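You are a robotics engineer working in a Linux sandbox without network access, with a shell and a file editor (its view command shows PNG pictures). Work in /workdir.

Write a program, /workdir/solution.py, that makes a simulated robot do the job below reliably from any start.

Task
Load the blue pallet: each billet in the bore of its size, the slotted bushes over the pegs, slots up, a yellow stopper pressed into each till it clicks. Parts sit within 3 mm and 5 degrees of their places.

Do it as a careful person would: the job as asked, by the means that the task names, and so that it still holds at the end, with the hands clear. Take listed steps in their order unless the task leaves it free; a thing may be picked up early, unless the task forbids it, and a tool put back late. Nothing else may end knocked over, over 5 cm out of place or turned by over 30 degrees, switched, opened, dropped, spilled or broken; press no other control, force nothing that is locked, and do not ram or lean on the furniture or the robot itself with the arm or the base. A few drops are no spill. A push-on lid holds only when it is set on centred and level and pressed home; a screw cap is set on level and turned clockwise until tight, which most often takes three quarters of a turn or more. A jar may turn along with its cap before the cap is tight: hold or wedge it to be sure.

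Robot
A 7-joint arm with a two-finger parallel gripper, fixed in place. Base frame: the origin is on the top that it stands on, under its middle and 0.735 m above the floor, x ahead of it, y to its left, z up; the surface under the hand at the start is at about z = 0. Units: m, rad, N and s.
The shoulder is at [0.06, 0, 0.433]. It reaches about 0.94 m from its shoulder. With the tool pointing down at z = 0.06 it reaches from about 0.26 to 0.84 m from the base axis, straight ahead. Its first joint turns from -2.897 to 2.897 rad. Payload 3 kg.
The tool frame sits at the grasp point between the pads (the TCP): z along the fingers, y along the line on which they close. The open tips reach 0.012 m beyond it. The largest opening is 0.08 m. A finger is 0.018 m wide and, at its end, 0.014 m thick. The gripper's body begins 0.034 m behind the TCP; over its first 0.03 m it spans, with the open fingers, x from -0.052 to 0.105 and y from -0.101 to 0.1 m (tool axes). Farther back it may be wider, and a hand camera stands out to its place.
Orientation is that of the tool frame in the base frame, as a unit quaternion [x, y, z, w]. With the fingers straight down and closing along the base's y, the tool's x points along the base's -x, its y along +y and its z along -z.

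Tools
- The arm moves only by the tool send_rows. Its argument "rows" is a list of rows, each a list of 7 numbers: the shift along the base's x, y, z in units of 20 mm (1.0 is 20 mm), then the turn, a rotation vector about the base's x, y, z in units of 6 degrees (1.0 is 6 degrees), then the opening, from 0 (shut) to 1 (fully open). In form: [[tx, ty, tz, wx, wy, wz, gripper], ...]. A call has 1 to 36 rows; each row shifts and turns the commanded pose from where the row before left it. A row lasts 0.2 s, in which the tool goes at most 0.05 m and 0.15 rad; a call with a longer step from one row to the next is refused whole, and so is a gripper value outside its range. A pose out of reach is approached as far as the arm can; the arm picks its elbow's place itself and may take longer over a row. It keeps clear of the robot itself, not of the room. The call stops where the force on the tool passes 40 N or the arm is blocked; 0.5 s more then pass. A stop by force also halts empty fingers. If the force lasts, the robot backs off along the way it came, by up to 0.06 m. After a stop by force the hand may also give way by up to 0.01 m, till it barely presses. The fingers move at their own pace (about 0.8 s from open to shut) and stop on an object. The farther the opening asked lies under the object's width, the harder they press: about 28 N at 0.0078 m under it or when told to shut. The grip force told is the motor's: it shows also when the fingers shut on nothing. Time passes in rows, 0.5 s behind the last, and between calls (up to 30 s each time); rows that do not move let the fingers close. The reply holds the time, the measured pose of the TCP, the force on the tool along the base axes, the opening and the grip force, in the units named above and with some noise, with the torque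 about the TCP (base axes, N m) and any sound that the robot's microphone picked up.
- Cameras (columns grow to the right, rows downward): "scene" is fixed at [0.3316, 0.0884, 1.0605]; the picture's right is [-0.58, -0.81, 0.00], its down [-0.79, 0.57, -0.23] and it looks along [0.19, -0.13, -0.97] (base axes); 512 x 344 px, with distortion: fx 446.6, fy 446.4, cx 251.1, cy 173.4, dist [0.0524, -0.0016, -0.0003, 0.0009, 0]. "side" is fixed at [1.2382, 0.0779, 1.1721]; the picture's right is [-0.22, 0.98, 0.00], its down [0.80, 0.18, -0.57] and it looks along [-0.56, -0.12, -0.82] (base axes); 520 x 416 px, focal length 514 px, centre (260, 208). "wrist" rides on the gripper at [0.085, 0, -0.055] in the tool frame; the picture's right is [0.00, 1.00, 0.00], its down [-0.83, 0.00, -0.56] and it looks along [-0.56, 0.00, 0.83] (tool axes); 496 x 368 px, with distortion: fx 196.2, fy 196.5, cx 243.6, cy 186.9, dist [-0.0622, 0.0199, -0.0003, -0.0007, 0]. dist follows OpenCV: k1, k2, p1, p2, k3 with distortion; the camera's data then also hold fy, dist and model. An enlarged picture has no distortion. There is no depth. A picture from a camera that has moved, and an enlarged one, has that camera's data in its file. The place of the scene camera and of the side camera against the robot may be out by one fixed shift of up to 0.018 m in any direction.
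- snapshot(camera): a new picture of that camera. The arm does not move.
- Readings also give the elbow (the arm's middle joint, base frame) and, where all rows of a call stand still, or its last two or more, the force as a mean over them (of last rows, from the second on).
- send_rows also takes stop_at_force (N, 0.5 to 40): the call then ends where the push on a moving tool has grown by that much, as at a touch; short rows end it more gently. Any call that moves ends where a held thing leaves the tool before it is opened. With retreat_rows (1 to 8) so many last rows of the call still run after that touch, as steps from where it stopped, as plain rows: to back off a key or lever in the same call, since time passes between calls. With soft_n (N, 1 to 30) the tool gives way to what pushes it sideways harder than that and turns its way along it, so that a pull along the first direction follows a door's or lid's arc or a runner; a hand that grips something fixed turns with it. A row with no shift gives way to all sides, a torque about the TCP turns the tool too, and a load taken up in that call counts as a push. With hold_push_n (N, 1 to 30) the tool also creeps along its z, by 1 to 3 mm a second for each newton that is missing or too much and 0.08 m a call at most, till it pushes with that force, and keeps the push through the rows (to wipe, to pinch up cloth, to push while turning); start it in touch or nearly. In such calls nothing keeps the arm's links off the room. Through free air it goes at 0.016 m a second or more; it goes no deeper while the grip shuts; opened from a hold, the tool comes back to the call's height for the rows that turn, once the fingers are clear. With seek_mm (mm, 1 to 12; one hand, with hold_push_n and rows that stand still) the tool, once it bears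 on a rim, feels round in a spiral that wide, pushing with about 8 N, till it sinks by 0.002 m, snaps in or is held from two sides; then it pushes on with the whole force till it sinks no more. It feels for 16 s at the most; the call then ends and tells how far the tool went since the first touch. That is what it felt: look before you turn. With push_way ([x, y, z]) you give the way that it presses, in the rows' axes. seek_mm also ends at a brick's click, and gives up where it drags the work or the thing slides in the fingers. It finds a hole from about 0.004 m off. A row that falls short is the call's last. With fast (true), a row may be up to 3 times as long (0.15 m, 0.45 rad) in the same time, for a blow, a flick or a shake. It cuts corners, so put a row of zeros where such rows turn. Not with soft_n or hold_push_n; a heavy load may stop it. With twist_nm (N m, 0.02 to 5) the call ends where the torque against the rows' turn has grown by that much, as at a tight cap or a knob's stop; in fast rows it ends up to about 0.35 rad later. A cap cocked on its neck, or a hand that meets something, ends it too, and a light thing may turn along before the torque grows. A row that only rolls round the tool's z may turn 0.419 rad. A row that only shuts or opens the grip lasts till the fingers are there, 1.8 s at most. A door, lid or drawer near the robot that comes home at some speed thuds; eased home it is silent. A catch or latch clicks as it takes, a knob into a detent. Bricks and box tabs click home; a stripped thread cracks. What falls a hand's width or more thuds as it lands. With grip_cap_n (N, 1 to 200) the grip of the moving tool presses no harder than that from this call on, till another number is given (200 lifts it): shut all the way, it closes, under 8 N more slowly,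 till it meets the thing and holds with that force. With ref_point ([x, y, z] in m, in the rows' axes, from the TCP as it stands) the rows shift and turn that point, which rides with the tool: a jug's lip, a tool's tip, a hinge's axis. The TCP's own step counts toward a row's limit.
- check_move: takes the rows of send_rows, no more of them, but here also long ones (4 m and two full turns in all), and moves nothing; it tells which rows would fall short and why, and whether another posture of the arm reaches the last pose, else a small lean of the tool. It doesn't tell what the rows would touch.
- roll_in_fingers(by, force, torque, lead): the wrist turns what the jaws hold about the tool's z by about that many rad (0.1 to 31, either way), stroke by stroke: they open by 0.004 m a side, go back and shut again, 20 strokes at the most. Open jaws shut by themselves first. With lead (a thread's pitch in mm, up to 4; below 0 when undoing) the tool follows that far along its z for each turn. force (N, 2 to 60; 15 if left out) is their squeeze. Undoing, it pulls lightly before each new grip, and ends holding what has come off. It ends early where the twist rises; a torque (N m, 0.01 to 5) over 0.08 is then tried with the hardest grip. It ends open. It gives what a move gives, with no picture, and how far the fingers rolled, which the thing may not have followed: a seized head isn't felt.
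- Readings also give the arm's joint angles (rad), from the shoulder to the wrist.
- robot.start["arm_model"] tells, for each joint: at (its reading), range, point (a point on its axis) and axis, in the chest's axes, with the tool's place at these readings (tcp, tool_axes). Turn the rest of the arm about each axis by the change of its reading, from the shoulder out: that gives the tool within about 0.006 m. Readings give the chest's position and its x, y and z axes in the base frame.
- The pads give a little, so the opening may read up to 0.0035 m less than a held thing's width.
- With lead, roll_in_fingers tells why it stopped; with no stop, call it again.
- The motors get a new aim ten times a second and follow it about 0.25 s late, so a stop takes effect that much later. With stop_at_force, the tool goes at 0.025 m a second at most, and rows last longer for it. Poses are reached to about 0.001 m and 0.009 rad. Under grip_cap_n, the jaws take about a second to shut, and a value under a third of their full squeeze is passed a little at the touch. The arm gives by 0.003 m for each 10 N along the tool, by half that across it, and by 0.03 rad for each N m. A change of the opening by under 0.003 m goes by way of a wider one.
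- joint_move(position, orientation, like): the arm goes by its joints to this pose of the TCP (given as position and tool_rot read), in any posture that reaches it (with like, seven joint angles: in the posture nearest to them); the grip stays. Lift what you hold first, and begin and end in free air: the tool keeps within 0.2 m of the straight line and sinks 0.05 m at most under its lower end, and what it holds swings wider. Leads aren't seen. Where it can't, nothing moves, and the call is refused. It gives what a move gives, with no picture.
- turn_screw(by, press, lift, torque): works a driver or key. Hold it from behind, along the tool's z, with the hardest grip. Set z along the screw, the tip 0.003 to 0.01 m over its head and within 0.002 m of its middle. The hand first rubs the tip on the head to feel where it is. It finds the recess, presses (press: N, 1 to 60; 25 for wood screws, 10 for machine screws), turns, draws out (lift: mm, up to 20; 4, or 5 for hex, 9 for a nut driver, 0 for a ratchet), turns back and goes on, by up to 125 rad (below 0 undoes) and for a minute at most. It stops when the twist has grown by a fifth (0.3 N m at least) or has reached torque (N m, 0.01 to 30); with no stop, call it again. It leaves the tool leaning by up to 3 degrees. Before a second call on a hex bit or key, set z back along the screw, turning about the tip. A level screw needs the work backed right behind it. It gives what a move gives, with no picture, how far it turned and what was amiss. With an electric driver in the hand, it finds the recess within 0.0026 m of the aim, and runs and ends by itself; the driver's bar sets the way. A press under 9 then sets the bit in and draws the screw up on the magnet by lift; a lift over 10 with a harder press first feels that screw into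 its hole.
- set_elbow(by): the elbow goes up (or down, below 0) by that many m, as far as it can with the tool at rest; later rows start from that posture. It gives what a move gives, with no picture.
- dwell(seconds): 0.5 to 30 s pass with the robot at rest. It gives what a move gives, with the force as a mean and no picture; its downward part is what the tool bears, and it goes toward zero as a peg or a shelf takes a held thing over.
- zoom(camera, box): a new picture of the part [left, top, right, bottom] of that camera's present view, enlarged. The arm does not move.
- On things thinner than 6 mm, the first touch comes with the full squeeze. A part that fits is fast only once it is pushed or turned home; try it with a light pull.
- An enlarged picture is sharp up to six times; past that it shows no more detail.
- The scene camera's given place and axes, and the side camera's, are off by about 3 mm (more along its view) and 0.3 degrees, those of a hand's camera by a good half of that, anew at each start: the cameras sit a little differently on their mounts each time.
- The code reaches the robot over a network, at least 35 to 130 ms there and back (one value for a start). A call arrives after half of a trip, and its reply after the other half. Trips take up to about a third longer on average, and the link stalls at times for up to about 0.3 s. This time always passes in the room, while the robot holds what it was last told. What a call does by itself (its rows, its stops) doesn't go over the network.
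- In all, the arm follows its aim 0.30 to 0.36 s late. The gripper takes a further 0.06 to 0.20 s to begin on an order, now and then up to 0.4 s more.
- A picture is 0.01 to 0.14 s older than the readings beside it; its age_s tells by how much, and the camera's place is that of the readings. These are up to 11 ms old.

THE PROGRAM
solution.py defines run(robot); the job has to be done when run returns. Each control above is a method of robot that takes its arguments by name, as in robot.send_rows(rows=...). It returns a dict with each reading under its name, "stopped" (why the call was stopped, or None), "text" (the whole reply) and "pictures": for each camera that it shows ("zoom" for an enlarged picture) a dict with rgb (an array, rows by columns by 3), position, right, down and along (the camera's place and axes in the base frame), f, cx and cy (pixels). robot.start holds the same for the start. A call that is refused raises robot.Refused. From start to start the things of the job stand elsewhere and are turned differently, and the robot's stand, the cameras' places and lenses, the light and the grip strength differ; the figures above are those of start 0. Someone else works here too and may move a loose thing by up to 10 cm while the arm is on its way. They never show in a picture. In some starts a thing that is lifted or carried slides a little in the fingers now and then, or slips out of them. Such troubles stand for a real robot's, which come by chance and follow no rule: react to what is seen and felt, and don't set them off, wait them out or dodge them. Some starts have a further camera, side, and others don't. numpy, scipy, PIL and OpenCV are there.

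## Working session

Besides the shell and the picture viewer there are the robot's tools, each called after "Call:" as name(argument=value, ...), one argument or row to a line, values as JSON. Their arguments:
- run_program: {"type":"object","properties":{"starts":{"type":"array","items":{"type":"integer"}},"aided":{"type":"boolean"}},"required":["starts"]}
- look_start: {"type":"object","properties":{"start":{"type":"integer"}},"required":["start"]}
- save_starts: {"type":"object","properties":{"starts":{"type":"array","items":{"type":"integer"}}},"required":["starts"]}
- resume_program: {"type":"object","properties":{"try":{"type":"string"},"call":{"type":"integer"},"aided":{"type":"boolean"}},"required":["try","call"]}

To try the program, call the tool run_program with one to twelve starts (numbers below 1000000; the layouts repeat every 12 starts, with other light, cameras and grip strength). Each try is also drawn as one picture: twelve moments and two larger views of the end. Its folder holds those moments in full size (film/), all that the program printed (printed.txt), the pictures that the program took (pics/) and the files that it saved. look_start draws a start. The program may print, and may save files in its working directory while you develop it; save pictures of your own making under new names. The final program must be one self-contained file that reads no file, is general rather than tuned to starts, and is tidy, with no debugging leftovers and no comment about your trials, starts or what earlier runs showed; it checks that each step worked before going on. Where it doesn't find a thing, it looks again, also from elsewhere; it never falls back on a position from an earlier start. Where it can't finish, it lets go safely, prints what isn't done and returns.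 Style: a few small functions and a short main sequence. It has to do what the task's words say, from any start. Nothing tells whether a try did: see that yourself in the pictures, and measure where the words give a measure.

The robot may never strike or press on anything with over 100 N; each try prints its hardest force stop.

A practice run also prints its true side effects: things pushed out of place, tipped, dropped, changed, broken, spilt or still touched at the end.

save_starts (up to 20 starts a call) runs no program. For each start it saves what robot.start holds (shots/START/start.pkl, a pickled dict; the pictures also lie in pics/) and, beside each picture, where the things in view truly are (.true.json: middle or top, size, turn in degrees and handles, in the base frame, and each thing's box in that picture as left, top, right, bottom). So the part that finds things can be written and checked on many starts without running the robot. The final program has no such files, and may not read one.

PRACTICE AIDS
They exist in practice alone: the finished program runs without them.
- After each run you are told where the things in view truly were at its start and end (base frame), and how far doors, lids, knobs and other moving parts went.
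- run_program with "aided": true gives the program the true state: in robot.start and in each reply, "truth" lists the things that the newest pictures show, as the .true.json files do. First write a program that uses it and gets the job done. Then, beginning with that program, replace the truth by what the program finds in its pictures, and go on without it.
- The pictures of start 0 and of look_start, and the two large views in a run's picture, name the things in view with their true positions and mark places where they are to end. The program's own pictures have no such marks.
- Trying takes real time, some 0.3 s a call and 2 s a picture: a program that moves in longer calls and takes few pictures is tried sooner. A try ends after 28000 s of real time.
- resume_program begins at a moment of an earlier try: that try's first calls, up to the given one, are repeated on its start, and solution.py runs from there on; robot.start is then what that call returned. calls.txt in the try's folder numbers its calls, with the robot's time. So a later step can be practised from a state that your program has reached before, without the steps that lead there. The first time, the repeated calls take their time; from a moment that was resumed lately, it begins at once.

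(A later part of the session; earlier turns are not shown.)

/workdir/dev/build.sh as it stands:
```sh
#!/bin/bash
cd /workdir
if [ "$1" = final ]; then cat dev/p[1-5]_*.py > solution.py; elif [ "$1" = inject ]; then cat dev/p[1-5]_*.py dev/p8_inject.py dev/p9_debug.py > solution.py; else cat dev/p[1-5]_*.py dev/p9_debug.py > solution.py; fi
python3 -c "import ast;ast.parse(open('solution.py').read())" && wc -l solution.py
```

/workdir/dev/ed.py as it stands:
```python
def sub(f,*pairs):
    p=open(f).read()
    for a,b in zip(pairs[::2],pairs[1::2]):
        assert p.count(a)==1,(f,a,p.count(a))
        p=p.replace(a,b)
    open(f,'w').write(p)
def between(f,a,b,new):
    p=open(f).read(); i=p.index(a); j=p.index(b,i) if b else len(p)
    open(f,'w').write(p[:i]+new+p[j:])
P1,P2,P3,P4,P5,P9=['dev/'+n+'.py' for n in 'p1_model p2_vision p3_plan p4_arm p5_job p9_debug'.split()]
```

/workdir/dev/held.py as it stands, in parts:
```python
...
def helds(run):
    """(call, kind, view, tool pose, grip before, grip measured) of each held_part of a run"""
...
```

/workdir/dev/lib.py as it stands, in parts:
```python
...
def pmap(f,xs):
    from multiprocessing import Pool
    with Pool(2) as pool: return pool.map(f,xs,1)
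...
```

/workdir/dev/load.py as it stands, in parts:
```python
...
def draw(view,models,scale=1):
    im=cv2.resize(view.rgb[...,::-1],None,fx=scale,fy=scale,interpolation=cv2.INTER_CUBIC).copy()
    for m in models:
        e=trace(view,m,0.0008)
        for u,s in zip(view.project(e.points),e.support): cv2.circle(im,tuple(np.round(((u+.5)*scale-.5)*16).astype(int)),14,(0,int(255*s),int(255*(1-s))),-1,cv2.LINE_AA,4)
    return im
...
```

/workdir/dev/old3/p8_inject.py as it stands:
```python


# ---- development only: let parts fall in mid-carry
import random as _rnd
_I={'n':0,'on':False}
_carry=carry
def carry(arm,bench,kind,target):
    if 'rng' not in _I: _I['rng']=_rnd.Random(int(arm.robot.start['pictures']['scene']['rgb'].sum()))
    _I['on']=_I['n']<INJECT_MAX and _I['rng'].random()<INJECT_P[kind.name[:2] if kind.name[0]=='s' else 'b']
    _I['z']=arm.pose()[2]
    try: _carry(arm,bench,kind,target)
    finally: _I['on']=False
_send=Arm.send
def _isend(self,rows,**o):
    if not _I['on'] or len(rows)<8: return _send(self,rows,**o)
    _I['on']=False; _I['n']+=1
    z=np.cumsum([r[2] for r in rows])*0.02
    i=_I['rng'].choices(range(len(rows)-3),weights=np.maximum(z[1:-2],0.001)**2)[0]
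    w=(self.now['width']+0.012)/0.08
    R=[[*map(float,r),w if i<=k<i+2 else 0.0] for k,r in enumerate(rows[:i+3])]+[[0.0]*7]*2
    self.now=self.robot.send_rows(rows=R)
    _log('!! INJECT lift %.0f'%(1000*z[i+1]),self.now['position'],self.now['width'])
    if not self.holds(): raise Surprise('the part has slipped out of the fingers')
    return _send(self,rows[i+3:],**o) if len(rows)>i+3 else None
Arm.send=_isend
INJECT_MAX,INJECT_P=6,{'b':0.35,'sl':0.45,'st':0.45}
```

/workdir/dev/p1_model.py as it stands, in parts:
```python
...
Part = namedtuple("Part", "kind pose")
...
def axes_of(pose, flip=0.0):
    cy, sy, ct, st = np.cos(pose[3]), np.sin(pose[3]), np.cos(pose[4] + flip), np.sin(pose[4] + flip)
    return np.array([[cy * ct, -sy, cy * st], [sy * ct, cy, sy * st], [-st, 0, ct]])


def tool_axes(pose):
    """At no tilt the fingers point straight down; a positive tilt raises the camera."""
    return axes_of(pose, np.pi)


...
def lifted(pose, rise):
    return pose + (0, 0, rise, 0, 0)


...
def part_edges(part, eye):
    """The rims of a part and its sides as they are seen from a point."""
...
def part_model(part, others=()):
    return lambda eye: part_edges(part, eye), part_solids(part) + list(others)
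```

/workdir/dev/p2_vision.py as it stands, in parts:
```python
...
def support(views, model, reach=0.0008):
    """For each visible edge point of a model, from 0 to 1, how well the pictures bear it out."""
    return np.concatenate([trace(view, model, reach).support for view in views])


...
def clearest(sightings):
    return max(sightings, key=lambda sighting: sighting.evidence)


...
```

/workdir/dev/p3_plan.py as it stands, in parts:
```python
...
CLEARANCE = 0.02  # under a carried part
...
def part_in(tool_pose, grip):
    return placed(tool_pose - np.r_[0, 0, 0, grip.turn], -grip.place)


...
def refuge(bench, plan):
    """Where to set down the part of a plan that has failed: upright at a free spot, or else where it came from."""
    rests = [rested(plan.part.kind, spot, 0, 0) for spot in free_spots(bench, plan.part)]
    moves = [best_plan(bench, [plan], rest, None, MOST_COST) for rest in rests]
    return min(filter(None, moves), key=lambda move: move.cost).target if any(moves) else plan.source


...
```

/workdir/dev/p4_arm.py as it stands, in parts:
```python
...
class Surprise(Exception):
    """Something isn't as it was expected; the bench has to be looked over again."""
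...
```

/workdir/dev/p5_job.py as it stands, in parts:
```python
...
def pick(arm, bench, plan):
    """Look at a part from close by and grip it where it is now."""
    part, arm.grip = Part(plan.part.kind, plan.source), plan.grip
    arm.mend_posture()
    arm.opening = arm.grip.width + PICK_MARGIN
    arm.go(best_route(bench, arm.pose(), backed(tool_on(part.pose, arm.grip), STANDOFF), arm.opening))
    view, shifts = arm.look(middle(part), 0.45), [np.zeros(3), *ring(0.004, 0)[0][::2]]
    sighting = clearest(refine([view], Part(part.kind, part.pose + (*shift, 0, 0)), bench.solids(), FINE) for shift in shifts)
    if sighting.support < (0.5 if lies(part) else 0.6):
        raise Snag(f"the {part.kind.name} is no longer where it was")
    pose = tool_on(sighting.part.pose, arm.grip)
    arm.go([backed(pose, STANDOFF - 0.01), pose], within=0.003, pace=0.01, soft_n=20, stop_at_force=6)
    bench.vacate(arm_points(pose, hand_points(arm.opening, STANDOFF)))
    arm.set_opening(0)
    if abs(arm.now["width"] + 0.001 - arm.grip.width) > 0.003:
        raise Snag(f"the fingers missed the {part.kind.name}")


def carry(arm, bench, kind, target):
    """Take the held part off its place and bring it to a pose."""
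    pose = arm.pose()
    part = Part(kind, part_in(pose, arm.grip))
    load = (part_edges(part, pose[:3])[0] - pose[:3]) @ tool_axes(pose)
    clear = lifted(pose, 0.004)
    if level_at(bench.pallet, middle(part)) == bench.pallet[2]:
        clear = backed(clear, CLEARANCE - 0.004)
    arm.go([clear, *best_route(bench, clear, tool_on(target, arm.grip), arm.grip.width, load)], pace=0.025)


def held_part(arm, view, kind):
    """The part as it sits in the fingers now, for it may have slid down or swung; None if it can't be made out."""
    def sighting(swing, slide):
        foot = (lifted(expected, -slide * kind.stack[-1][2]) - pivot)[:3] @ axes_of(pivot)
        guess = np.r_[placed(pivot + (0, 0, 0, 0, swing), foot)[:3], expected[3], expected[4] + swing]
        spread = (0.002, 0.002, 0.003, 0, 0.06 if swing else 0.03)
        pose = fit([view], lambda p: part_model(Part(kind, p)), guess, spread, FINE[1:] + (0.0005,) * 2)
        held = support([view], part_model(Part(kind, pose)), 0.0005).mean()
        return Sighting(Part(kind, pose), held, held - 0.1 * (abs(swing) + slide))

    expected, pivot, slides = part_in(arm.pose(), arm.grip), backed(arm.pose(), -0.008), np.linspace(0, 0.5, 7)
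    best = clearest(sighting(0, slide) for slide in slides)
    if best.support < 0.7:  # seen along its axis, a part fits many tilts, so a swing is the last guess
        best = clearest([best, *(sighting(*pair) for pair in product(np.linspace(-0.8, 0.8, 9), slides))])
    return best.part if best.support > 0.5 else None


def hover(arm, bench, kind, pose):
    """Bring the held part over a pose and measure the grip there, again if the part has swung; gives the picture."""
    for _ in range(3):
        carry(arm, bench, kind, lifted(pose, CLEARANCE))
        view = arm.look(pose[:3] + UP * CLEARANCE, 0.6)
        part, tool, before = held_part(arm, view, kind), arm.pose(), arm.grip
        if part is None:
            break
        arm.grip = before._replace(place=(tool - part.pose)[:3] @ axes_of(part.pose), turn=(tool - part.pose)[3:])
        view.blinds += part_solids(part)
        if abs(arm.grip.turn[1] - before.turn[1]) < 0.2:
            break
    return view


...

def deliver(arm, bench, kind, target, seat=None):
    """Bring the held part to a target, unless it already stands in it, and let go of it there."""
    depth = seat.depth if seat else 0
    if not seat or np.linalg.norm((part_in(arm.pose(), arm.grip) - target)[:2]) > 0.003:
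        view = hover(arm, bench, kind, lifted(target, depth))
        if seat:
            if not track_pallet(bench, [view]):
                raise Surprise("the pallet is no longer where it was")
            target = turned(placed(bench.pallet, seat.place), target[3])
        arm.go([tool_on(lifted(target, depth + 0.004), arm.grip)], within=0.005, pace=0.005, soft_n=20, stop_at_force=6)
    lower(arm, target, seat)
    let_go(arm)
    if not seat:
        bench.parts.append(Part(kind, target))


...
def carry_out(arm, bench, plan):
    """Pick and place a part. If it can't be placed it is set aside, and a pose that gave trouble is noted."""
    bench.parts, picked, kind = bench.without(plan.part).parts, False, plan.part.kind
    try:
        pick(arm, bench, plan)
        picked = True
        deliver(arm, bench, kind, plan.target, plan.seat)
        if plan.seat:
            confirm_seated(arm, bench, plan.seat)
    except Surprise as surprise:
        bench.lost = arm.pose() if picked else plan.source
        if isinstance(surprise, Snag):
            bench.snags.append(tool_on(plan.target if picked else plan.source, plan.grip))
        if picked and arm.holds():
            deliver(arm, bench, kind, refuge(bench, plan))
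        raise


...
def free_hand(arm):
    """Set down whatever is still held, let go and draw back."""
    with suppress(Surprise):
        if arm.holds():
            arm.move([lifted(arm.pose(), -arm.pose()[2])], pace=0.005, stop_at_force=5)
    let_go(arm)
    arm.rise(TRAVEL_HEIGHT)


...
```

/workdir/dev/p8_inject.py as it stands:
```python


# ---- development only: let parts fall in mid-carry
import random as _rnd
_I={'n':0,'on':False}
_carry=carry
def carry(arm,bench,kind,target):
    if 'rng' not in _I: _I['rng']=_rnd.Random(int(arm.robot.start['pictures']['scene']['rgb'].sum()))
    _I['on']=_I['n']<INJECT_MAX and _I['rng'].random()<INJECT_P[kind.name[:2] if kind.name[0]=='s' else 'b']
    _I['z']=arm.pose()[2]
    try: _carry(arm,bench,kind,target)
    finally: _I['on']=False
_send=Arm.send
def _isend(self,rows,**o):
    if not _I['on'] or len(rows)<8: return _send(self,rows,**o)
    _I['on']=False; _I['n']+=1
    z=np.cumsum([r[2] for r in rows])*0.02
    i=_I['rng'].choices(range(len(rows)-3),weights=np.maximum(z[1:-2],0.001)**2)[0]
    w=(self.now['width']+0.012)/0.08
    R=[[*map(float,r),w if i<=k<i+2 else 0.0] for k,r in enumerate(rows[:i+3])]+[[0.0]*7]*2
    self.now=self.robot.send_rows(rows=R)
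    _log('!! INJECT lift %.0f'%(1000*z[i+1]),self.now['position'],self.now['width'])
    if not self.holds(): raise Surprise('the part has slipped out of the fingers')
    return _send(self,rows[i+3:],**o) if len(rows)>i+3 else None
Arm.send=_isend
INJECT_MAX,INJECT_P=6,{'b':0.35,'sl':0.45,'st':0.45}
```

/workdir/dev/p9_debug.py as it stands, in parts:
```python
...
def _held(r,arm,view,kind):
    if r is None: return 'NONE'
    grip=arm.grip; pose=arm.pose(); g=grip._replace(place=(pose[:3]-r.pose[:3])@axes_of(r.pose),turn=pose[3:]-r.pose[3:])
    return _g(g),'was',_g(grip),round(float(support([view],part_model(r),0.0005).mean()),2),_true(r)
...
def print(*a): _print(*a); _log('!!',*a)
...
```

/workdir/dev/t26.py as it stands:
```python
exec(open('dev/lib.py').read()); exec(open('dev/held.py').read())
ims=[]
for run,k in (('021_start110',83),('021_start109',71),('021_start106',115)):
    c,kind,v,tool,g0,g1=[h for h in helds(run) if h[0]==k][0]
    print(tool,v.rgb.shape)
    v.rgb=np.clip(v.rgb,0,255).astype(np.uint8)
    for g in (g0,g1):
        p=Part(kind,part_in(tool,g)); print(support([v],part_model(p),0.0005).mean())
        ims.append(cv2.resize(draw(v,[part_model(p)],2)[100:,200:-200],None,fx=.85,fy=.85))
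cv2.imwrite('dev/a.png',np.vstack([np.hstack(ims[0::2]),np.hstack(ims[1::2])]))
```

```bash
cd /workdir; cat dev/lib.py; grep -n "held_part" runs/022_start118/log.txt | head -20; sed -n '/#66 /,/#86 /p' runs/022_start118/log.txt | cut -c1-260
```

```text
exec(open('dev/load.py').read())
KK={k.name:k for k in BILLETS+[BUSH,STOPPER]}
def truth(s):
    T={}
    for f in sorted(glob.glob(f'shots/{s}/pics/*.true.json')+glob.glob(f'shots/{s+12}/pics/*.true.json')):
        j=json.load(open(f)); j=j if isinstance(j,list) else j.get('things',j)
        for t in j:
            T[(t['name'],tuple(np.round(t.get('centre',t.get('top')),2)))]=t
    return list(T.values())
def data(s):
    d=pickle.load(open(f'runs/018_start{12+s}/survey.pkl','rb'))
    for k in('pv','views','oblique'): d[k]=[unview(v) if v else None for v in d[k]]
    g=white_balance(d['pv'],d['pallet']); d['gains']=g
    for v in d['views']+d['oblique']: v.rgb=np.clip(v.rgb*g,0,255).astype(np.float32)
    return d
def hm(h):
    im=cv2.applyColorMap(np.clip(h/0.2*255,0,255).astype(np.uint8),cv2.COLORMAP_JET)
    return cv2.resize(im[::-1,::-1],None,fx=2,fy=2,interpolation=cv2.INTER_NEAREST)
def crop(v,p,r=40,sc=2.5):
    u=v.project(np.array(p)); M=np.float32([[sc,0,(r-u[0])*sc],[0,sc,(r-u[1])*sc]])
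    return cv2.warpAffine(v.rgb[...,::-1],M,(int(2*r*sc),)*2,flags=cv2.INTER_CUBIC)
def sights(s): return [Sighting(Part(KK[n],p),a,e) for n,p,a,e in pickle.load(open(f'/tmp/sight{s}.pkl','rb'))]
def pmap(f,xs):
    from multiprocessing import Pool
    with Pool(2) as pool: return pool.map(f,xs,1)
def picview(f):
    j=json.load(open(f[:-4]+'.json')); im=cv2.imread(f)[...,::-1].astype(float)
    return View(im,j['f'],np.array([j['cx'],j['cy']])-.5,np.array(j['position']),np.c_[j['right'],j['down'],j['along']],[])
def pics(run):
    """call number -> picture file"""
    calls=[int(l.split()[0]) for l in open(f'runs/{run}/calls.txt') if l.split()[-1]=='zoom']
    fs=sorted(glob.glob(f'runs/{run}/pics/*_zoom.png'),key=lambda f:int(f.split('/')[-1].split('_')[0]))
    return dict(zip(calls,fs))
def runviews(run):
    """calibrated, white-balanced views of a run by call number (lazy), and the pallet"""
    P=pics(run); ks=list(P); pv=[picview(P[k]) for k in ks[1:5]]
    for v in pv: v.rgb=v.rgb.astype(np.float32)
    pallet,err=calibrate(pv,find_pallet(pv[-1])); g=white_balance(pv,pallet)
    def get(k):
        v=picview(P[k]); v.eye,v.axes=nudged(v.eye,v.axes,err); v.rgb=v.rgb*g; return v
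    return ks,get,pallet
66:held_part ('grip [ 0.2 -0.1 39.5] [ 0.  10.3]', 'was', 'grip [ 0.   0.  39.4] [ 0. 10.]', 0.8, '') (0.0s)
93:held_part ('grip [-0.3  0.  38. ] [ 0.  -0.4]', 'was', 'grip [ 0.  0. 38.] [0. 0.]', 0.79, '') (0.0s)
120:held_part ('grip [-4.   0.2 36.5] [  0.  -23.6]', 'was', 'grip [ 0.  0. 38.] [0. 0.]', 0.55, '') (0.4s)
124:held_part NONE (0.4s)
130:held_part ('grip [-5.5 -0.3 36.1] [  0.  -35.2]', 'was', 'grip [-4.   0.2 36.5] [  0.  -23.6]', 0.5, '') (0.4s)
134:held_part NONE (0.4s)
229:held_part ('grip [ 6.9  0.1 45. ] [ 0.  68.8]', 'was', 'grip [ 5.6  0.  42.2] [ 0. 68.]', 0.82, '') (0.0s)
318:held_part ('grip [-0.9  0.  37.7] [ 0.  -0.7]', 'was', 'grip [ 0.  0. 38.] [0. 0.]', 0.87, '') (0.0s)
346:held_part ('grip [-0.8  0.1 39.4] [0.  0.3]', 'was', 'grip [ 0.  0. 38.] [0. 0.]', 0.85, '') (0.0s)
426:held_part ('grip [-2.3  0.  41.4] [ 0.  10.6]', 'was', 'grip [ 0.   0.  39.4] [ 0. 10.]', 0.72, '') (0.1s)
453:held_part ('grip [-0.5  0.1 38.2] [0.  1.7]', 'was', 'grip [ 0.  0. 38.] [0. 0.]', 0.71, '') (0.1s)
480:held_part ('grip [-0.2 -0.1 43.4] [ 0.  36.3]', 'was', 'grip [ 0.  0. 41.] [ 0. 36.]', 0.88, '') (0.1s)
508:held_part ('grip [-0.7  0.  47.2] [ 0.  57.7]', 'was', 'grip [ 0.  0. 40.] [ 0. 58.]', 0.8, '') (0.1s)
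531:held_part ('grip [-0.5 -0.1 37.7] [0.  1.4]', 'was', 'grip [ 0.  0. 38.] [0. 0.]', 0.66, '') (0.6s)
558:held_part ('grip [-0.7 -0.1 28.4] [ 0.  10.5]', 'was', 'grip [ 0.   0.  27.4] [ 0. 10.]', 0.75, '') (0.1s)
585:held_part ('grip [-1.4 -0.  27.5] [0.  0.8]', 'was', 'grip [ 0.  0. 26.] [0. 0.]', 0.78, '') (0.1s)
676:held_part ('grip [-0.1  0.1 29.7] [ 0.  35.9]', 'was', 'grip [ 0.  0. 29.] [ 0. 36.]', 0.75, '') (0.1s)
699:held_part ('grip [-1.7 -0.1 27.1] [0.  0.4]', 'was', 'grip [ 0.  0. 26.] [0. 0.]', 0.76, '') (0.1s)
726:held_part ('grip [-6.2 -0.4  6.6] [210.  -93.1]', 'was', 'grip [-5.9 -1.4  7.3] [210.  -93.4]', 0.67, '') (0.5s)
749:held_part ('grip [ 8.6  0.1 13.6] [  0. 111.]', 'was', 'grip [ 7.4  0.  12. ] [  0. 112.]', 0.76, '') (0.1s)
  #66 t115 send 6 {} [0.409, 0.005, 0.1064] w 0.0337 F [0.4, 1.0, -0.9] J [0.4, 0.4, -0.2, 2.7, 1.1, 0.1, -0.3]  
  #67 zoom [126, 102, 362, 277]
track_pallet (True, array([ 0.4403, -0.0248,  0.0004,  0.0011,  0.    ]), 0.9) (0.0s)
is_home (True, '25', 'views', 1, 'sup 0.89', 'off', [0.8, -0.3, -0.8]) (0.0s)
next_plan 
== 30 mm billet cost 0.54 [ 0.6888 -0.1741  0.0003 -0.7937  0.    ] grip [ 0.  0. 38.] [0. 0.] [ 0.4713  0.0052  0.0084 -0.7728  0.    ] SEAT (0.6s)
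best_route ('z', [160, 160, 160, 160, 160, 160, 160, 160, 98], 'strain 0.83') (0.6s)
  #68 t120 send 18 {} [0.6888, -0.1741, 0.0978] w 0.0457 F [-0.3, -0.4, -0.6] J [0.2, 0.9, -0.5, 1.7, 0.7, 0.7, 0.1]  
  #69 zoom [155, 121, 332, 252]
refine 30 [ 0.7 -0.9 -0.   0.   0. ] 0.87/56  
refine 30 [-3.2 -0.9 -0.   0.   0. ] 0.87/56  
refine 30 [-1.3 -4.4 -0.   0.   0. ] 0.87/56  
refine 30 [ 2.7 -4.4 -0.   0.   0. ] 0.87/56  
refine 30 [ 4.7 -0.9 -0.   0.   0. ] 0.87/56  
refine 30 [ 2.7  2.5 -0.   0.   0. ] 0.87/56  
refine 30 [-1.3  2.5 -0.   0.   0. ] 0.87/56  
  #70 t124 send 7 {'soft_n': 20, 'stop_at_force': 6} [0.6896, -0.1749, 0.0382] w 0.0457 F [0.2, -0.6, -0.2] J [0.2, 1.1, -0.5, 1.6, 0.7, 0.6, 0.1]  
  #71 t126 send 1 {} [0.6895, -0.1749, 0.0382] w 0.0294 F [0.1, 0.2, 1.0] J [0.2, 1.1, -0.5, 1.6, 0.7, 0.6, 0.1]  
best_route ('z', [58, 58, 58, 75, 75, 75, 75, 75, 75, 58, 58, 58, 58, 91, 91, 91, 91, 91, 91, 91, 91, 91, 91, 91], 'strain 0.71') (0.5s)
  #72 t132 send 27 {} [0.4714, 0.0051, 0.0917] w 0.0293 F [0.1, -0.6, -3.1] J [0.5, 0.5, -0.3, 2.5, 1.0, 0.2, 0.1]  
  #73 zoom [126, 125, 361, 300]
held_part ('grip [-4.   0.2 36.5] [  0.  -23.6]', 'was', 'grip [ 0.  0. 38.] [0. 0.]', 0.55, '') (0.4s)
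best_route ('z', [94, 94, 89], 'strain 1.00') (0.6s)
  #74 t136 send 8 {} [0.4681, 0.0088, 0.0899] w 0.0288 F [0.3, 0.0, -2.8] J [0.3, 0.7, 0.1, 2.6, 1.0, -0.5, 0.1]  
  #75 zoom [125, 113, 361, 288]
held_part NONE (0.4s)
track_pallet (True, array([ 0.4402, -0.0251,  0.0003,  0.0033,  0.    ]), 0.68) (0.0s)
  #76 t138 send 6 {'soft_n': 20, 'stop_at_force': 6} [0.4686, 0.0087, 0.0831] w 0.0288 F [0.0, 0.3, -1.4] J [0.3, 0.7, 0.1, 2.6, 1.0, -0.5, 0.1]  STOP stopped in row 4: the force on the tool changed by as much as was asked; the commanded pose now lies on the r
best_route ('z', [89, 89, 89, 89, 89, 89, 89, 89, 89, 89, 56, 56, 56, 56], 'strain 1.00') (0.5s)
  #77 t143 send 17 {} [0.6511, -0.0042, 0.0571] w 0.0288 F [0.8, 0.8, -2.7] J [0.8, 1.1, -0.6, 2.0, 1.1, 0.2, 0.2]  
  #78 zoom [126, 119, 362, 294]
held_part ('grip [-5.5 -0.3 36.1] [  0.  -35.2]', 'was', 'grip [-4.   0.2 36.5] [  0.  -23.6]', 0.5, '') (0.4s)
best_route ('z', [59, 59, 56], 'strain 0.93') (0.5s)
  #79 t146 send 6 {} [0.6499, -0.003, 0.0566] w 0.0288 F [0.2, -0.2, -2.8] J [0.9, 1.2, -0.6, 2.0, 1.2, -0.1, 0.3]  
  #80 zoom [126, 115, 362, 290]
held_part NONE (0.4s)
  #81 t147 send 5 {'soft_n': 20, 'stop_at_force': 6} [0.6502, -0.0033, 0.0521] w 0.0288 F [-0.2, -0.6, -1.1] J [0.9, 1.2, -0.6, 2.0, 1.2, -0.1, 0.3]  STOP stopped in row 4: the force on the tool changed by as much as was asked; the commanded pose now lies on t
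!! Looking again: the hand didn't get to where it should
  #82 t148 send 12 {'stop_at_force': 5} [0.6505, -0.0031, 0.052] w 0.029 F [-0.4, -0.3, -1.7] J [0.9, 1.2, -0.6, 2.0, 1.2, -0.1, 0.3]  STOP stopped in row 2: the force on the tool changed by as much as was asked; the commanded pose now lies on the ro
  #83 t149 send 1 {} [0.6505, -0.003, 0.052] w 0.038 F [-0.4, 0.2, 0.2] J [0.9, 1.2, -0.6, 2.0, 1.2, -0.1, 0.3]  
  #84 t151 send 5 {} [0.6259, 0.0222, 0.1009] w 0.038 F [-0.2, -0.2, 0.0] J [1.1, 1.1, -0.7, 2.1, 1.2, 0.0, 0.3]  
  #85 t153 send 4 {} [0.6262, 0.0214, 0.1602] w 0.038 F [-0.6, 0.0, -0.5] J [1.2, 1.0, -0.9, 2.2, 1.1, 0.1, 0.4]  
  #86 t155 send 6 {} [0.626, 0.0208, 0.2998] w 0.038 F [-0.4, -0.2, 0.8] J [1.5, 0.9, -1.3, 2.3, 0.9, 0.4, 0.4]  
```

```bash
cd /workdir; cat > dev/t39.py <<'EOF'
exec(open('dev/lib.py').read()); exec(open('dev/held.py').read())
src=open('dev/t26.py').read()
print('draw' in globals())
run='022_start118'
H=helds(run)
ims=[]
for k in (73,78):
    c,kind,v,tool,g0,g1=[h for h in H if h[0]==k][0]
    print(tool,v.rgb.shape)
    v.rgb=np.clip(v.rgb,0,255).astype(np.uint8)
    raw=cv2.resize(v.rgb[...,::-1],None,fx=2,fy=2,interpolation=cv2.INTER_CUBIC)
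    ims.append(cv2.resize(raw[100:,200:-200],None,fx=.85,fy=.85))
    for g in (g0,g1):
        p=Part(kind,part_in(tool,g)); print(support([v],part_model(p),0.0005).mean())
        ims.append(cv2.resize(draw(v,[part_model(p)],2)[100:,200:-200],None,fx=.85,fy=.85))
h=min(i.shape[0] for i in ims); w=min(i.shape[1] for i in ims); ims=[i[:h,:w] for i in ims]
cv2.imwrite('dev/a.png',np.vstack([np.hstack(ims[:3]),np.hstack(ims[3:])]))
EOF
OMP_NUM_THREADS=1 timeout 300 python3 dev/t39.py
```

```text
True
[ 0.4714  0.0051  0.0917 -0.7677  0.0026] (369, 496, 3)
0.32005280766339234
0.5565441967759011
[ 0.6511 -0.0042  0.0571 -0.799  -0.4147] (369, 496, 3)
0.35683360802250574
0.46526928967888576
```

View /workdir/dev/a.png

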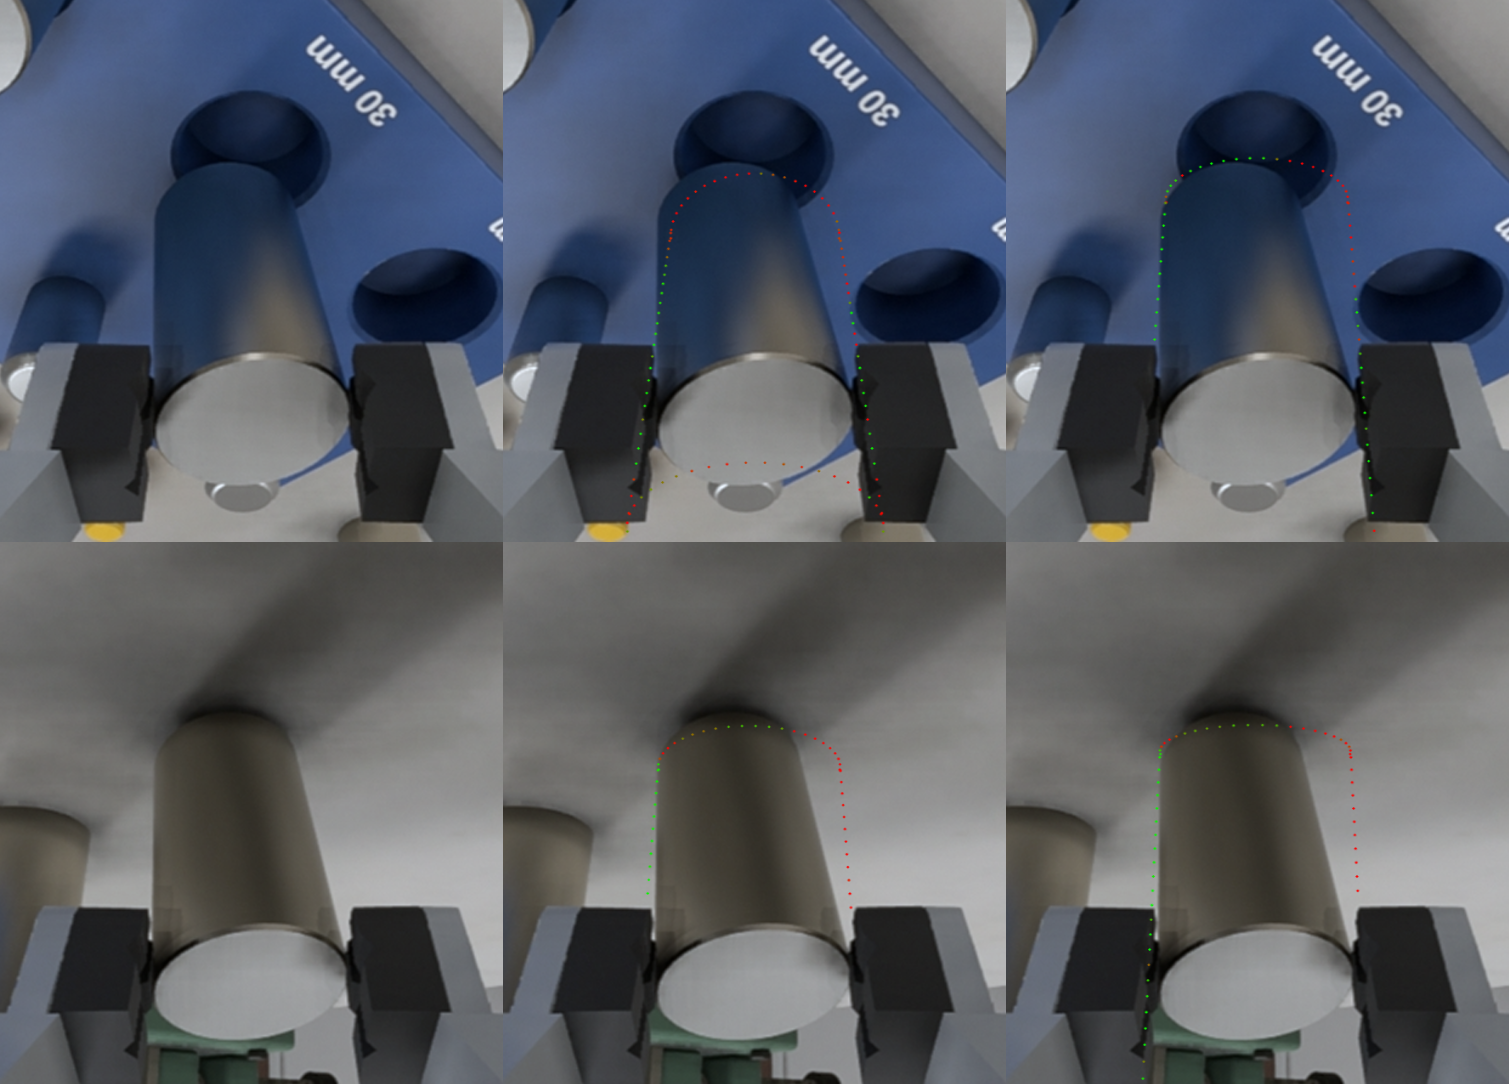

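```bash
cd /workdir; grep -c "held_part" runs/02[1-3]_*/log.txt | awk -F: '{s+=$2} END {print s}'; grep -n "held_part NONE" runs/02[0-3]_*/log.txt; python3 - <<'EOF'
import re,glob
for f in sorted(glob.glob('runs/02[1-3]_*/log.txt')):
    for l in open(f):
        if l.startswith('held_part') and 'NONE' not in l:
            n=[float(x) for x in re.findall(r'-?\d+\.?\d*(?:e-?\d+)?',l.replace('np.float64',''))]
            if n[10]<0.66 or abs(n[4]-n[9])>6 or abs(n[2]-n[7])>10: print(f[5:18],n[:11])
EOF
```

```text
337
runs/022_start118/log.txt:124:held_part NONE (0.4s)
runs/022_start118/log.txt:134:held_part NONE (0.4s)
021_start102/ [-1.8, -0.3, 58.4, 0.0, 6.2, 0.0, 0.0, 38.0, 0.0, 0.0, 0.7]
021_start106/ [-0.1, 0.4, 41.2, 0.0, 48.1, 0.0, 0.0, 41.0, 0.0, 36.0, 0.84]
021_start108/ [2.5, 0.1, 43.2, 0.0, 50.7, 4.0, 0.0, 40.9, 0.0, 42.0, 0.96]
021_start108/ [9.0, 0.1, 52.5, 0.0, 54.0, 7.2, 0.0, 43.5, 0.0, 64.0, 0.98]
021_start109/ [1.5, -0.2, 45.4, 0.0, 46.6, 3.5, 0.0, 41.0, 0.0, 36.0, 0.9]
021_start109/ [-1.4, -0.3, 39.0, 0.0, 0.9, 0.0, 0.0, 38.0, 0.0, 0.0, 0.62]
021_start109/ [-0.1, -0.0, 39.0, 0.0, 9.4, 0.0, 0.0, 39.4, 0.0, 10.0, 0.65]
021_start109/ [-0.1, -0.2, 26.6, 0.0, 6.7, 0.0, 0.0, 25.5, 0.0, 0.0, 0.76]
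021_start110/ [-1.9, 0.5, 45.4, 0.0, 47.3, 0.0, 0.0, 41.0, 0.0, 36.0, 0.93]
021_start111/ [0.2, 1.4, 58.1, 0.0, -0.2, 0.0, 0.0, 38.0, 0.0, 0.0, 0.62]
021_start111/ [0.5, 1.7, 57.8, 0.0, -0.4, 0.2, 1.4, 58.1, 0.0, -0.2, 0.62]
022_start112/ [0.1, -0.4, 36.8, 0.0, -0.0, 0.0, 0.0, 38.0, 0.0, 0.0, 0.63]
022_start112/ [-0.6, -0.3, 39.1, 0.0, 0.4, 0.0, 0.0, 38.0, 0.0, 0.0, 0.65]
022_start113/ [-1.0, -0.2, 60.8, 0.0, 30.6, 0.0, 0.0, 40.9, 0.0, 30.0, 0.82]
022_start117/ [-0.7, -0.3, 37.6, 0.0, -0.2, 0.0, 0.0, 38.0, 0.0, 0.0, 0.64]
022_start118/ [-4.0, 0.2, 36.5, 0.0, -23.6, 0.0, 0.0, 38.0, 0.0, 0.0, 0.55]
022_start118/ [-5.5, -0.3, 36.1, 0.0, -35.2, -4.0, 0.2, 36.5, 0.0, -23.6, 0.5]
022_start119/ [-0.0, -0.0, 37.6, 0.0, -0.3, 0.0, 0.0, 38.0, 0.0, 0.0, 0.65]
022_start120/ [-0.2, 0.1, 59.6, 0.0, 9.9, 0.0, 0.0, 39.4, 0.0, 10.0, 0.7]
022_start121/ [-0.9, 0.2, 37.8, 0.0, -0.6, 0.0, 0.0, 38.0, 0.0, 0.0, 0.63]
022_start123/ [-0.8, -0.0, 38.3, 0.0, 0.9, 0.0, 0.0, 38.0, 0.0, 0.0, 0.63]
```

```bash
cd /workdir; mkdir -p dev/old4; cp dev/p[1-9]_*.py dev/old4/; python3 - <<'EOF'
exec(open('dev/ed.py').read())
sub(P5,
'''    if abs(arm.now["width"] + 0.001 - arm.grip.width) > 0.003:
''','''    if abs(arm.now["width"] + 0.001 - arm.grip.width) > (0.007 if arm.grip.turn[0] else 0.003):
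''',
'''def carry(arm, bench, kind, target):
    """Take the held part off its place and bring it to a pose."""
    pose = arm.pose()
    part = Part(kind, part_in(pose, arm.grip))
    load = (part_edges(part, pose[:3])[0] - pose[:3]) @ tool_axes(pose)
''','''def carry(arm, bench, kind, target, sag=0.0):
    """Take the held part off its place and bring it to a pose; `sag` allows for a slide that hasn't been measured."""
    pose = arm.pose()
    part = Part(kind, part_in(pose, arm.grip))
    load = (part_edges(part, pose[:3])[0] - lifted(pose, sag)[:3]) @ tool_axes(pose)
''',
'''for it may have slid down or swung; None if it can't be made out."""''','''for it may have slid down or swung."""''',
'''    if best.support < 0.7:  # seen along its axis, a part fits many tilts, so a swing is the last guess
        best = clearest([best, *(sighting(*pair) for pair in product(np.linspace(-0.8, 0.8, 9), slides))])
    return best.part if best.support > 0.5 else None
''','''    if best.support < 0.7:  # seen along its axis, a part fits many tilts, so a swing has to be clear
        swung = [sighting(*pair) for pair in product(np.linspace(-0.8, 0.8, 9), slides)]
        best = clearest([best, *(found for found in swung if found.support > 0.63)])
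    if best.support < 0.5:
        raise Surprise(f"the {kind.name} sits askew in the fingers")
    return best.part
''',
'''        if part is None:
            break
        arm.grip = before''','''        arm.grip = before''',
'''    """Pick and place a part. If it can't be placed it is set aside, and a pose that gave trouble is noted."""''',
'''    """Pick and place a part. If it can't be placed it is taken aside, and a pose that gave trouble is noted."""''',
'''            deliver(arm, bench, kind, refuge(bench, plan))
''','''            aside = Part(kind, refuge(bench, plan))
            carry(arm, bench, kind, aside.pose, sag=CLEARANCE)
            bench.parts.append(aside)
''',
'''def deliver(arm, bench, kind, target, seat=None):''','''def deliver(arm, bench, kind, target, seat):''',
'''"""Set down whatever is still held, let go and draw back."""''','''"""Set down, by touch, whatever is still held, let go and draw back."""''')
sub('dev/p8_inject.py','def carry(arm,bench,kind,target):','def carry(arm,bench,kind,target,**k):','try: _carry(arm,bench,kind,target)','try: _carry(arm,bench,kind,target,**k)')
EOF
cat > dev/t40.py <<'EOF'
exec(open('dev/lib.py').read()); exec(open('dev/held.py').read())
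class A: pass
def one(run):
    out=[]
    for c,kind,v,tool,g0,g1 in helds(run):
        a=A(); a.pose=lambda:tool; a.grip=g0
        try:
            p=held_part(a,v,kind); pl=(tool-p.pose)[:3]@axes_of(p.pose); tn=np.degrees((tool-p.pose)[4])
            if abs(tn-np.degrees(g1.turn[1]))>3 or np.abs(pl-g1.place).max()>0.002: out.append((run,c,kind.name,np.round(pl*1000,1),round(tn,1),np.round(g1.place*1000,1),round(np.degrees(g1.turn[1]),1)))
        except Surprise as e: out.append((run,c,str(e)))
    return out
for r in pmap(one,[f'022_start{s}' for s in range(112,124) if s!=116]):
    for x in r: print(x)
EOF
cat dev/load.py; OMP_NUM_THREADS=1 timeout 500 python3 dev/t40.py
```

```text
import pickle,glob,json,sys,time
sys.path.insert(0,'dev')
from tile import tile
exec(''.join(open(f).read() for f in sorted(glob.glob('dev/p[1-5]_*.py'))))
np.set_printoptions(precision=4,suppress=True,linewidth=160)
def mk(r,mount):
    p=r['pic']; c=np.array([p['cx'],p['cy']])-.5
    if r['cam']!='wrist': return View(p['rgb'],p['f'],c,p['position'],np.c_[p['right'],p['down'],p['along']],[])
    R=Rotation.from_quat(r['now']['tool_rot']).as_matrix(); t=np.array(r['now']['position'])
    return View(p['rgb'],p['f'],c,t+R@mount[0],R@mount[1],[Solid(t,R,lo,hi,False) for lo,hi in hand_boxes(r['now']['width'])[:7]])
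def mount0(st):
    R=Rotation.from_quat(st['tool_rot']).as_matrix(); p=st['pictures']['wrist']
    return CAMERA_PLACE,Rotation.from_matrix(R.T@np.c_[p['right'],p['down'],p['along']]).as_matrix()
KN={'thirty five millimetre billet':BILLETS[3],'thirty millimetre billet':BILLETS[2],'twenty five millimetre billet':BILLETS[1],'twenty millimetre billet':BILLETS[0],'slotted bush':BUSH,'bush stopper':STOPPER}
def draw(view,models,scale=1):
    im=cv2.resize(view.rgb[...,::-1],None,fx=scale,fy=scale,interpolation=cv2.INTER_CUBIC).copy()
    for m in models:
        e=trace(view,m,0.0008)
        for u,s in zip(view.project(e.points),e.support): cv2.circle(im,tuple(np.round(((u+.5)*scale-.5)*16).astype(int)),14,(0,int(255*s),int(255*(1-s))),-1,cv2.LINE_AA,4)
    return im
def unview(d): return View(**{**d,'blinds':[Solid(*b) for b in d['blinds']]})
('022_start113', 163, 'slotted bush', array([-3.2, -0.7, 62.6]), np.float64(28.9), array([-1. , -0.2, 60.8]), np.float64(30.6))
('022_start114', 375, 'slotted bush', array([ 3.7,  0. , 42. ]), np.float64(30.8), array([ 3.6,  0.3, 44.4]), np.float64(29.7))
('022_start118', 73, 'the 30 mm billet sits askew in the fingers')
('022_start118', 78, 'the 30 mm billet sits askew in the fingers')
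('022_start118', 311, 'slotted bush', array([-0.4,  0.2, 44.8]), np.float64(57.8), array([-0.7,  0. , 47.2]), np.float64(57.7))
('022_start120', 115, 'slotted bush', array([ 0.5,  0.3, 56.5]), np.float64(10.7), array([-0.2,  0.1, 59.6]), np.float64(9.9))
('022_start123', 241, 'stopper', array([ 1.5,  1. , 25.6]), np.float64(12.5), array([-1.9,  0. , 27.4]), np.float64(0.5))
```

```bash
cd /workdir; ls runs/022_start123/pics | head -5; cat > dev/t41.py <<'EOF'
exec(open('dev/lib.py').read()); exec(open('dev/held.py').read())
class A: pass
ims=[]
for run,k in (('022_start123',241),('022_start118',311),('022_start120',115)):
    c,kind,v,tool,g0,g1=[h for h in helds(run) if h[0]==k][0]
    a=A(); a.pose=lambda:tool; a.grip=g0
    p2=held_part(a,v,kind)
    v.rgb=np.clip(v.rgb,0,255).astype(np.uint8)
    raw=cv2.resize(v.rgb[...,::-1],None,fx=2,fy=2,interpolation=cv2.INTER_CUBIC)
    ims.append(cv2.resize(raw[200:,250:-250],None,fx=.85,fy=.85))
    for p in (Part(kind,part_in(tool,g1)),p2):
        print(support([v],part_model(p),0.0005).mean())
        ims.append(cv2.resize(draw(v,[part_model(p)],2)[200:,250:-250],None,fx=.85,fy=.85))
h=min(i.shape[0] for i in ims); w=min(i.shape[1] for i in ims); ims=[i[:h,:w] for i in ims]
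cv2.imwrite('dev/a.png',np.vstack([np.hstack(ims[i:i+3]) for i in (0,3,6)]))
EOF
OMP_NUM_THREADS=1 timeout 300 python3 dev/t41.py; grep -A8 "#241 " runs/022_start123/log.txt | cut -c1-200
```

```text
000_scene.json
000_scene.png
000_side.json
000_side.png
000_wrist.json
0.4457913259661184
0.6954165161833097
0.7575244730853328
0.7960195733796113
0.6474341926514113
0.6903685485797101
  #241 zoom [122, 137, 357, 312]
held_part ('grip [-1.9  0.  27.4] [0.  0.5]', 'was', 'grip [ 0.  0. 26.] [0. 0.]', 0.74, '') (0.1s)
track_pallet (True, array([ 0.3985,  0.3642,  0.0006,  0.7781, -0.    ]), 0.86) (0.1s)
  #242 t499 send 6 {'soft_n': 20, 'stop_at_force': 6} [0.4864, 0.4042, 0.1099] w 0.013 F [-0.6, -0.1, 0.0] J [1.2, 0.7, -0.4, 2.0, 0.6, 0.5, -0.4]  
  #243 t501 send 8 {'soft_n': 5, 'stop_at_force': 15} [0.4871, 0.4052, 0.096] w 0.013 F [-1.1, 0.5, 1.2] J [1.2, 0.8, -0.4, 2.0, 0.6, 0.5, -0.4] snap STOP stopped in row 8: the force on the tool chang
lower ('rise -1.0', True) (0.0s)
  #244 t503 send 1 {} [0.4871, 0.4052, 0.0959] w 0.0219 F [0.3, -0.6, 0.6] J [1.2, 0.8, -0.4, 2.0, 0.6, 0.5, -0.4]  
  #245 t505 send 6 {} [0.4878, 0.4059, 0.1552] w 0.0219 F [-1.1, -0.3, 0.5] J [1.3, 0.6, -0.5, 2.0, 0.5, 0.6, -0.4]  
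  #246 zoom [122, 113, 358, 288]
```

View /workdir/dev/a.png

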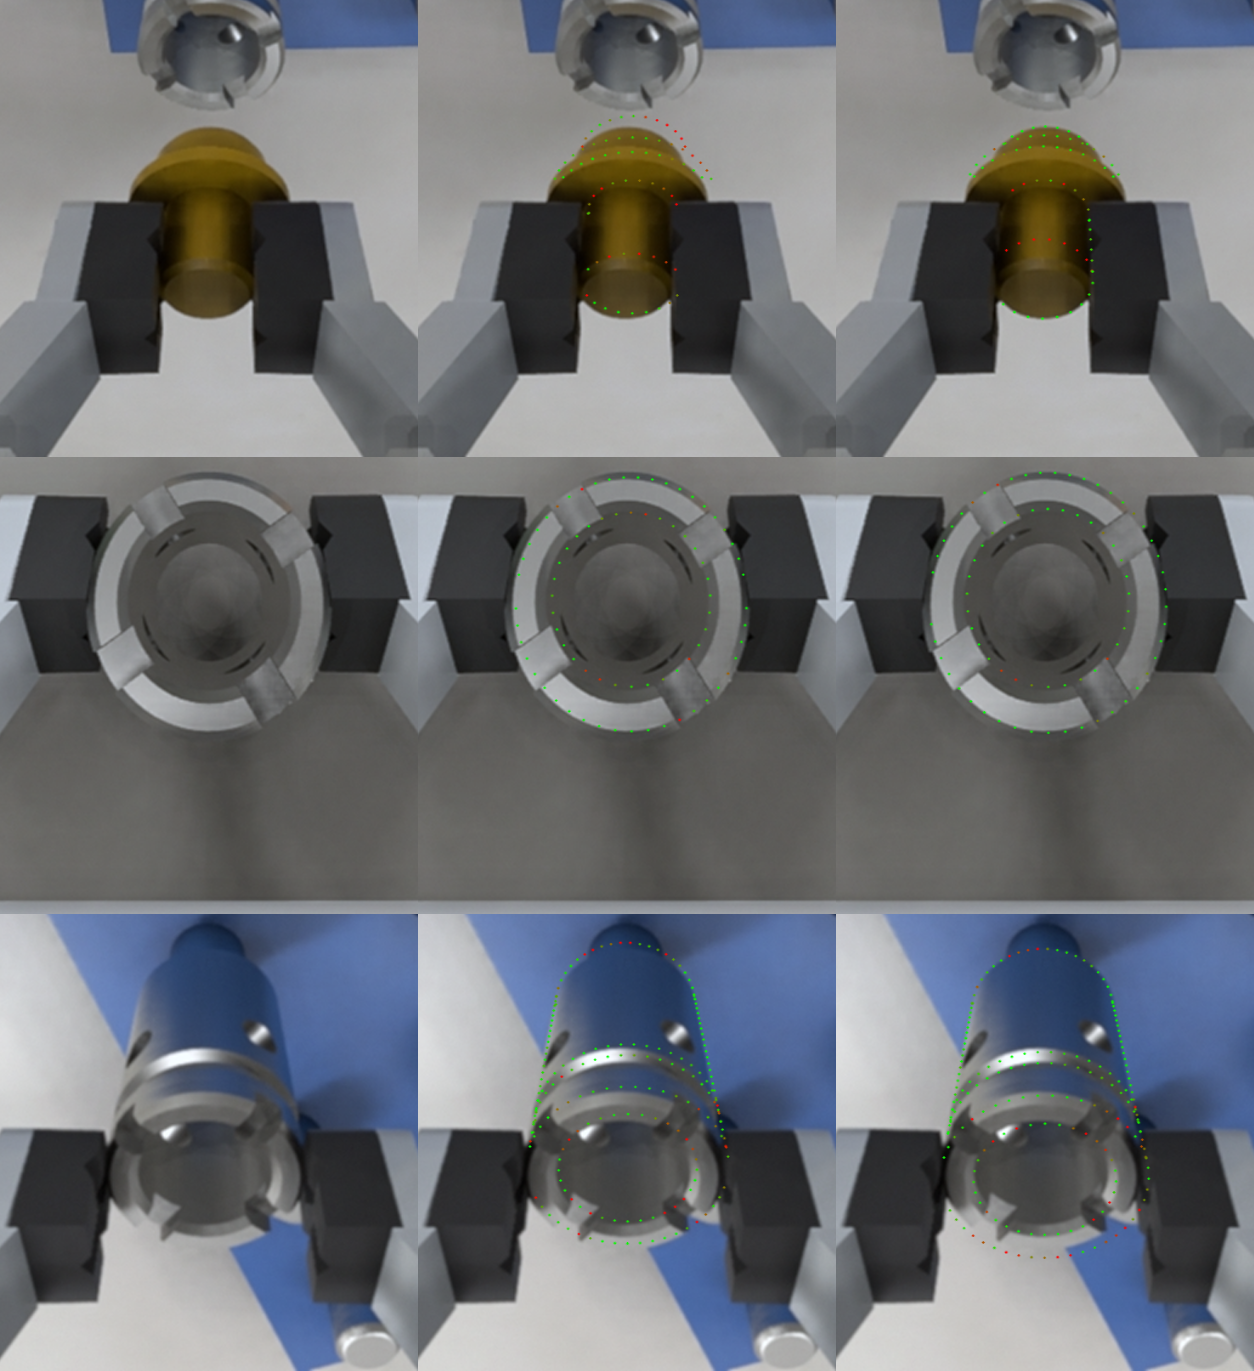

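```bash
cd /workdir; python3 - <<'EOF'
exec(open('dev/ed.py').read())
sub(P9,"    if r is None: return 'NONE'\n","")
EOF
dev/build.sh
```

```text
1411 solution.py
```

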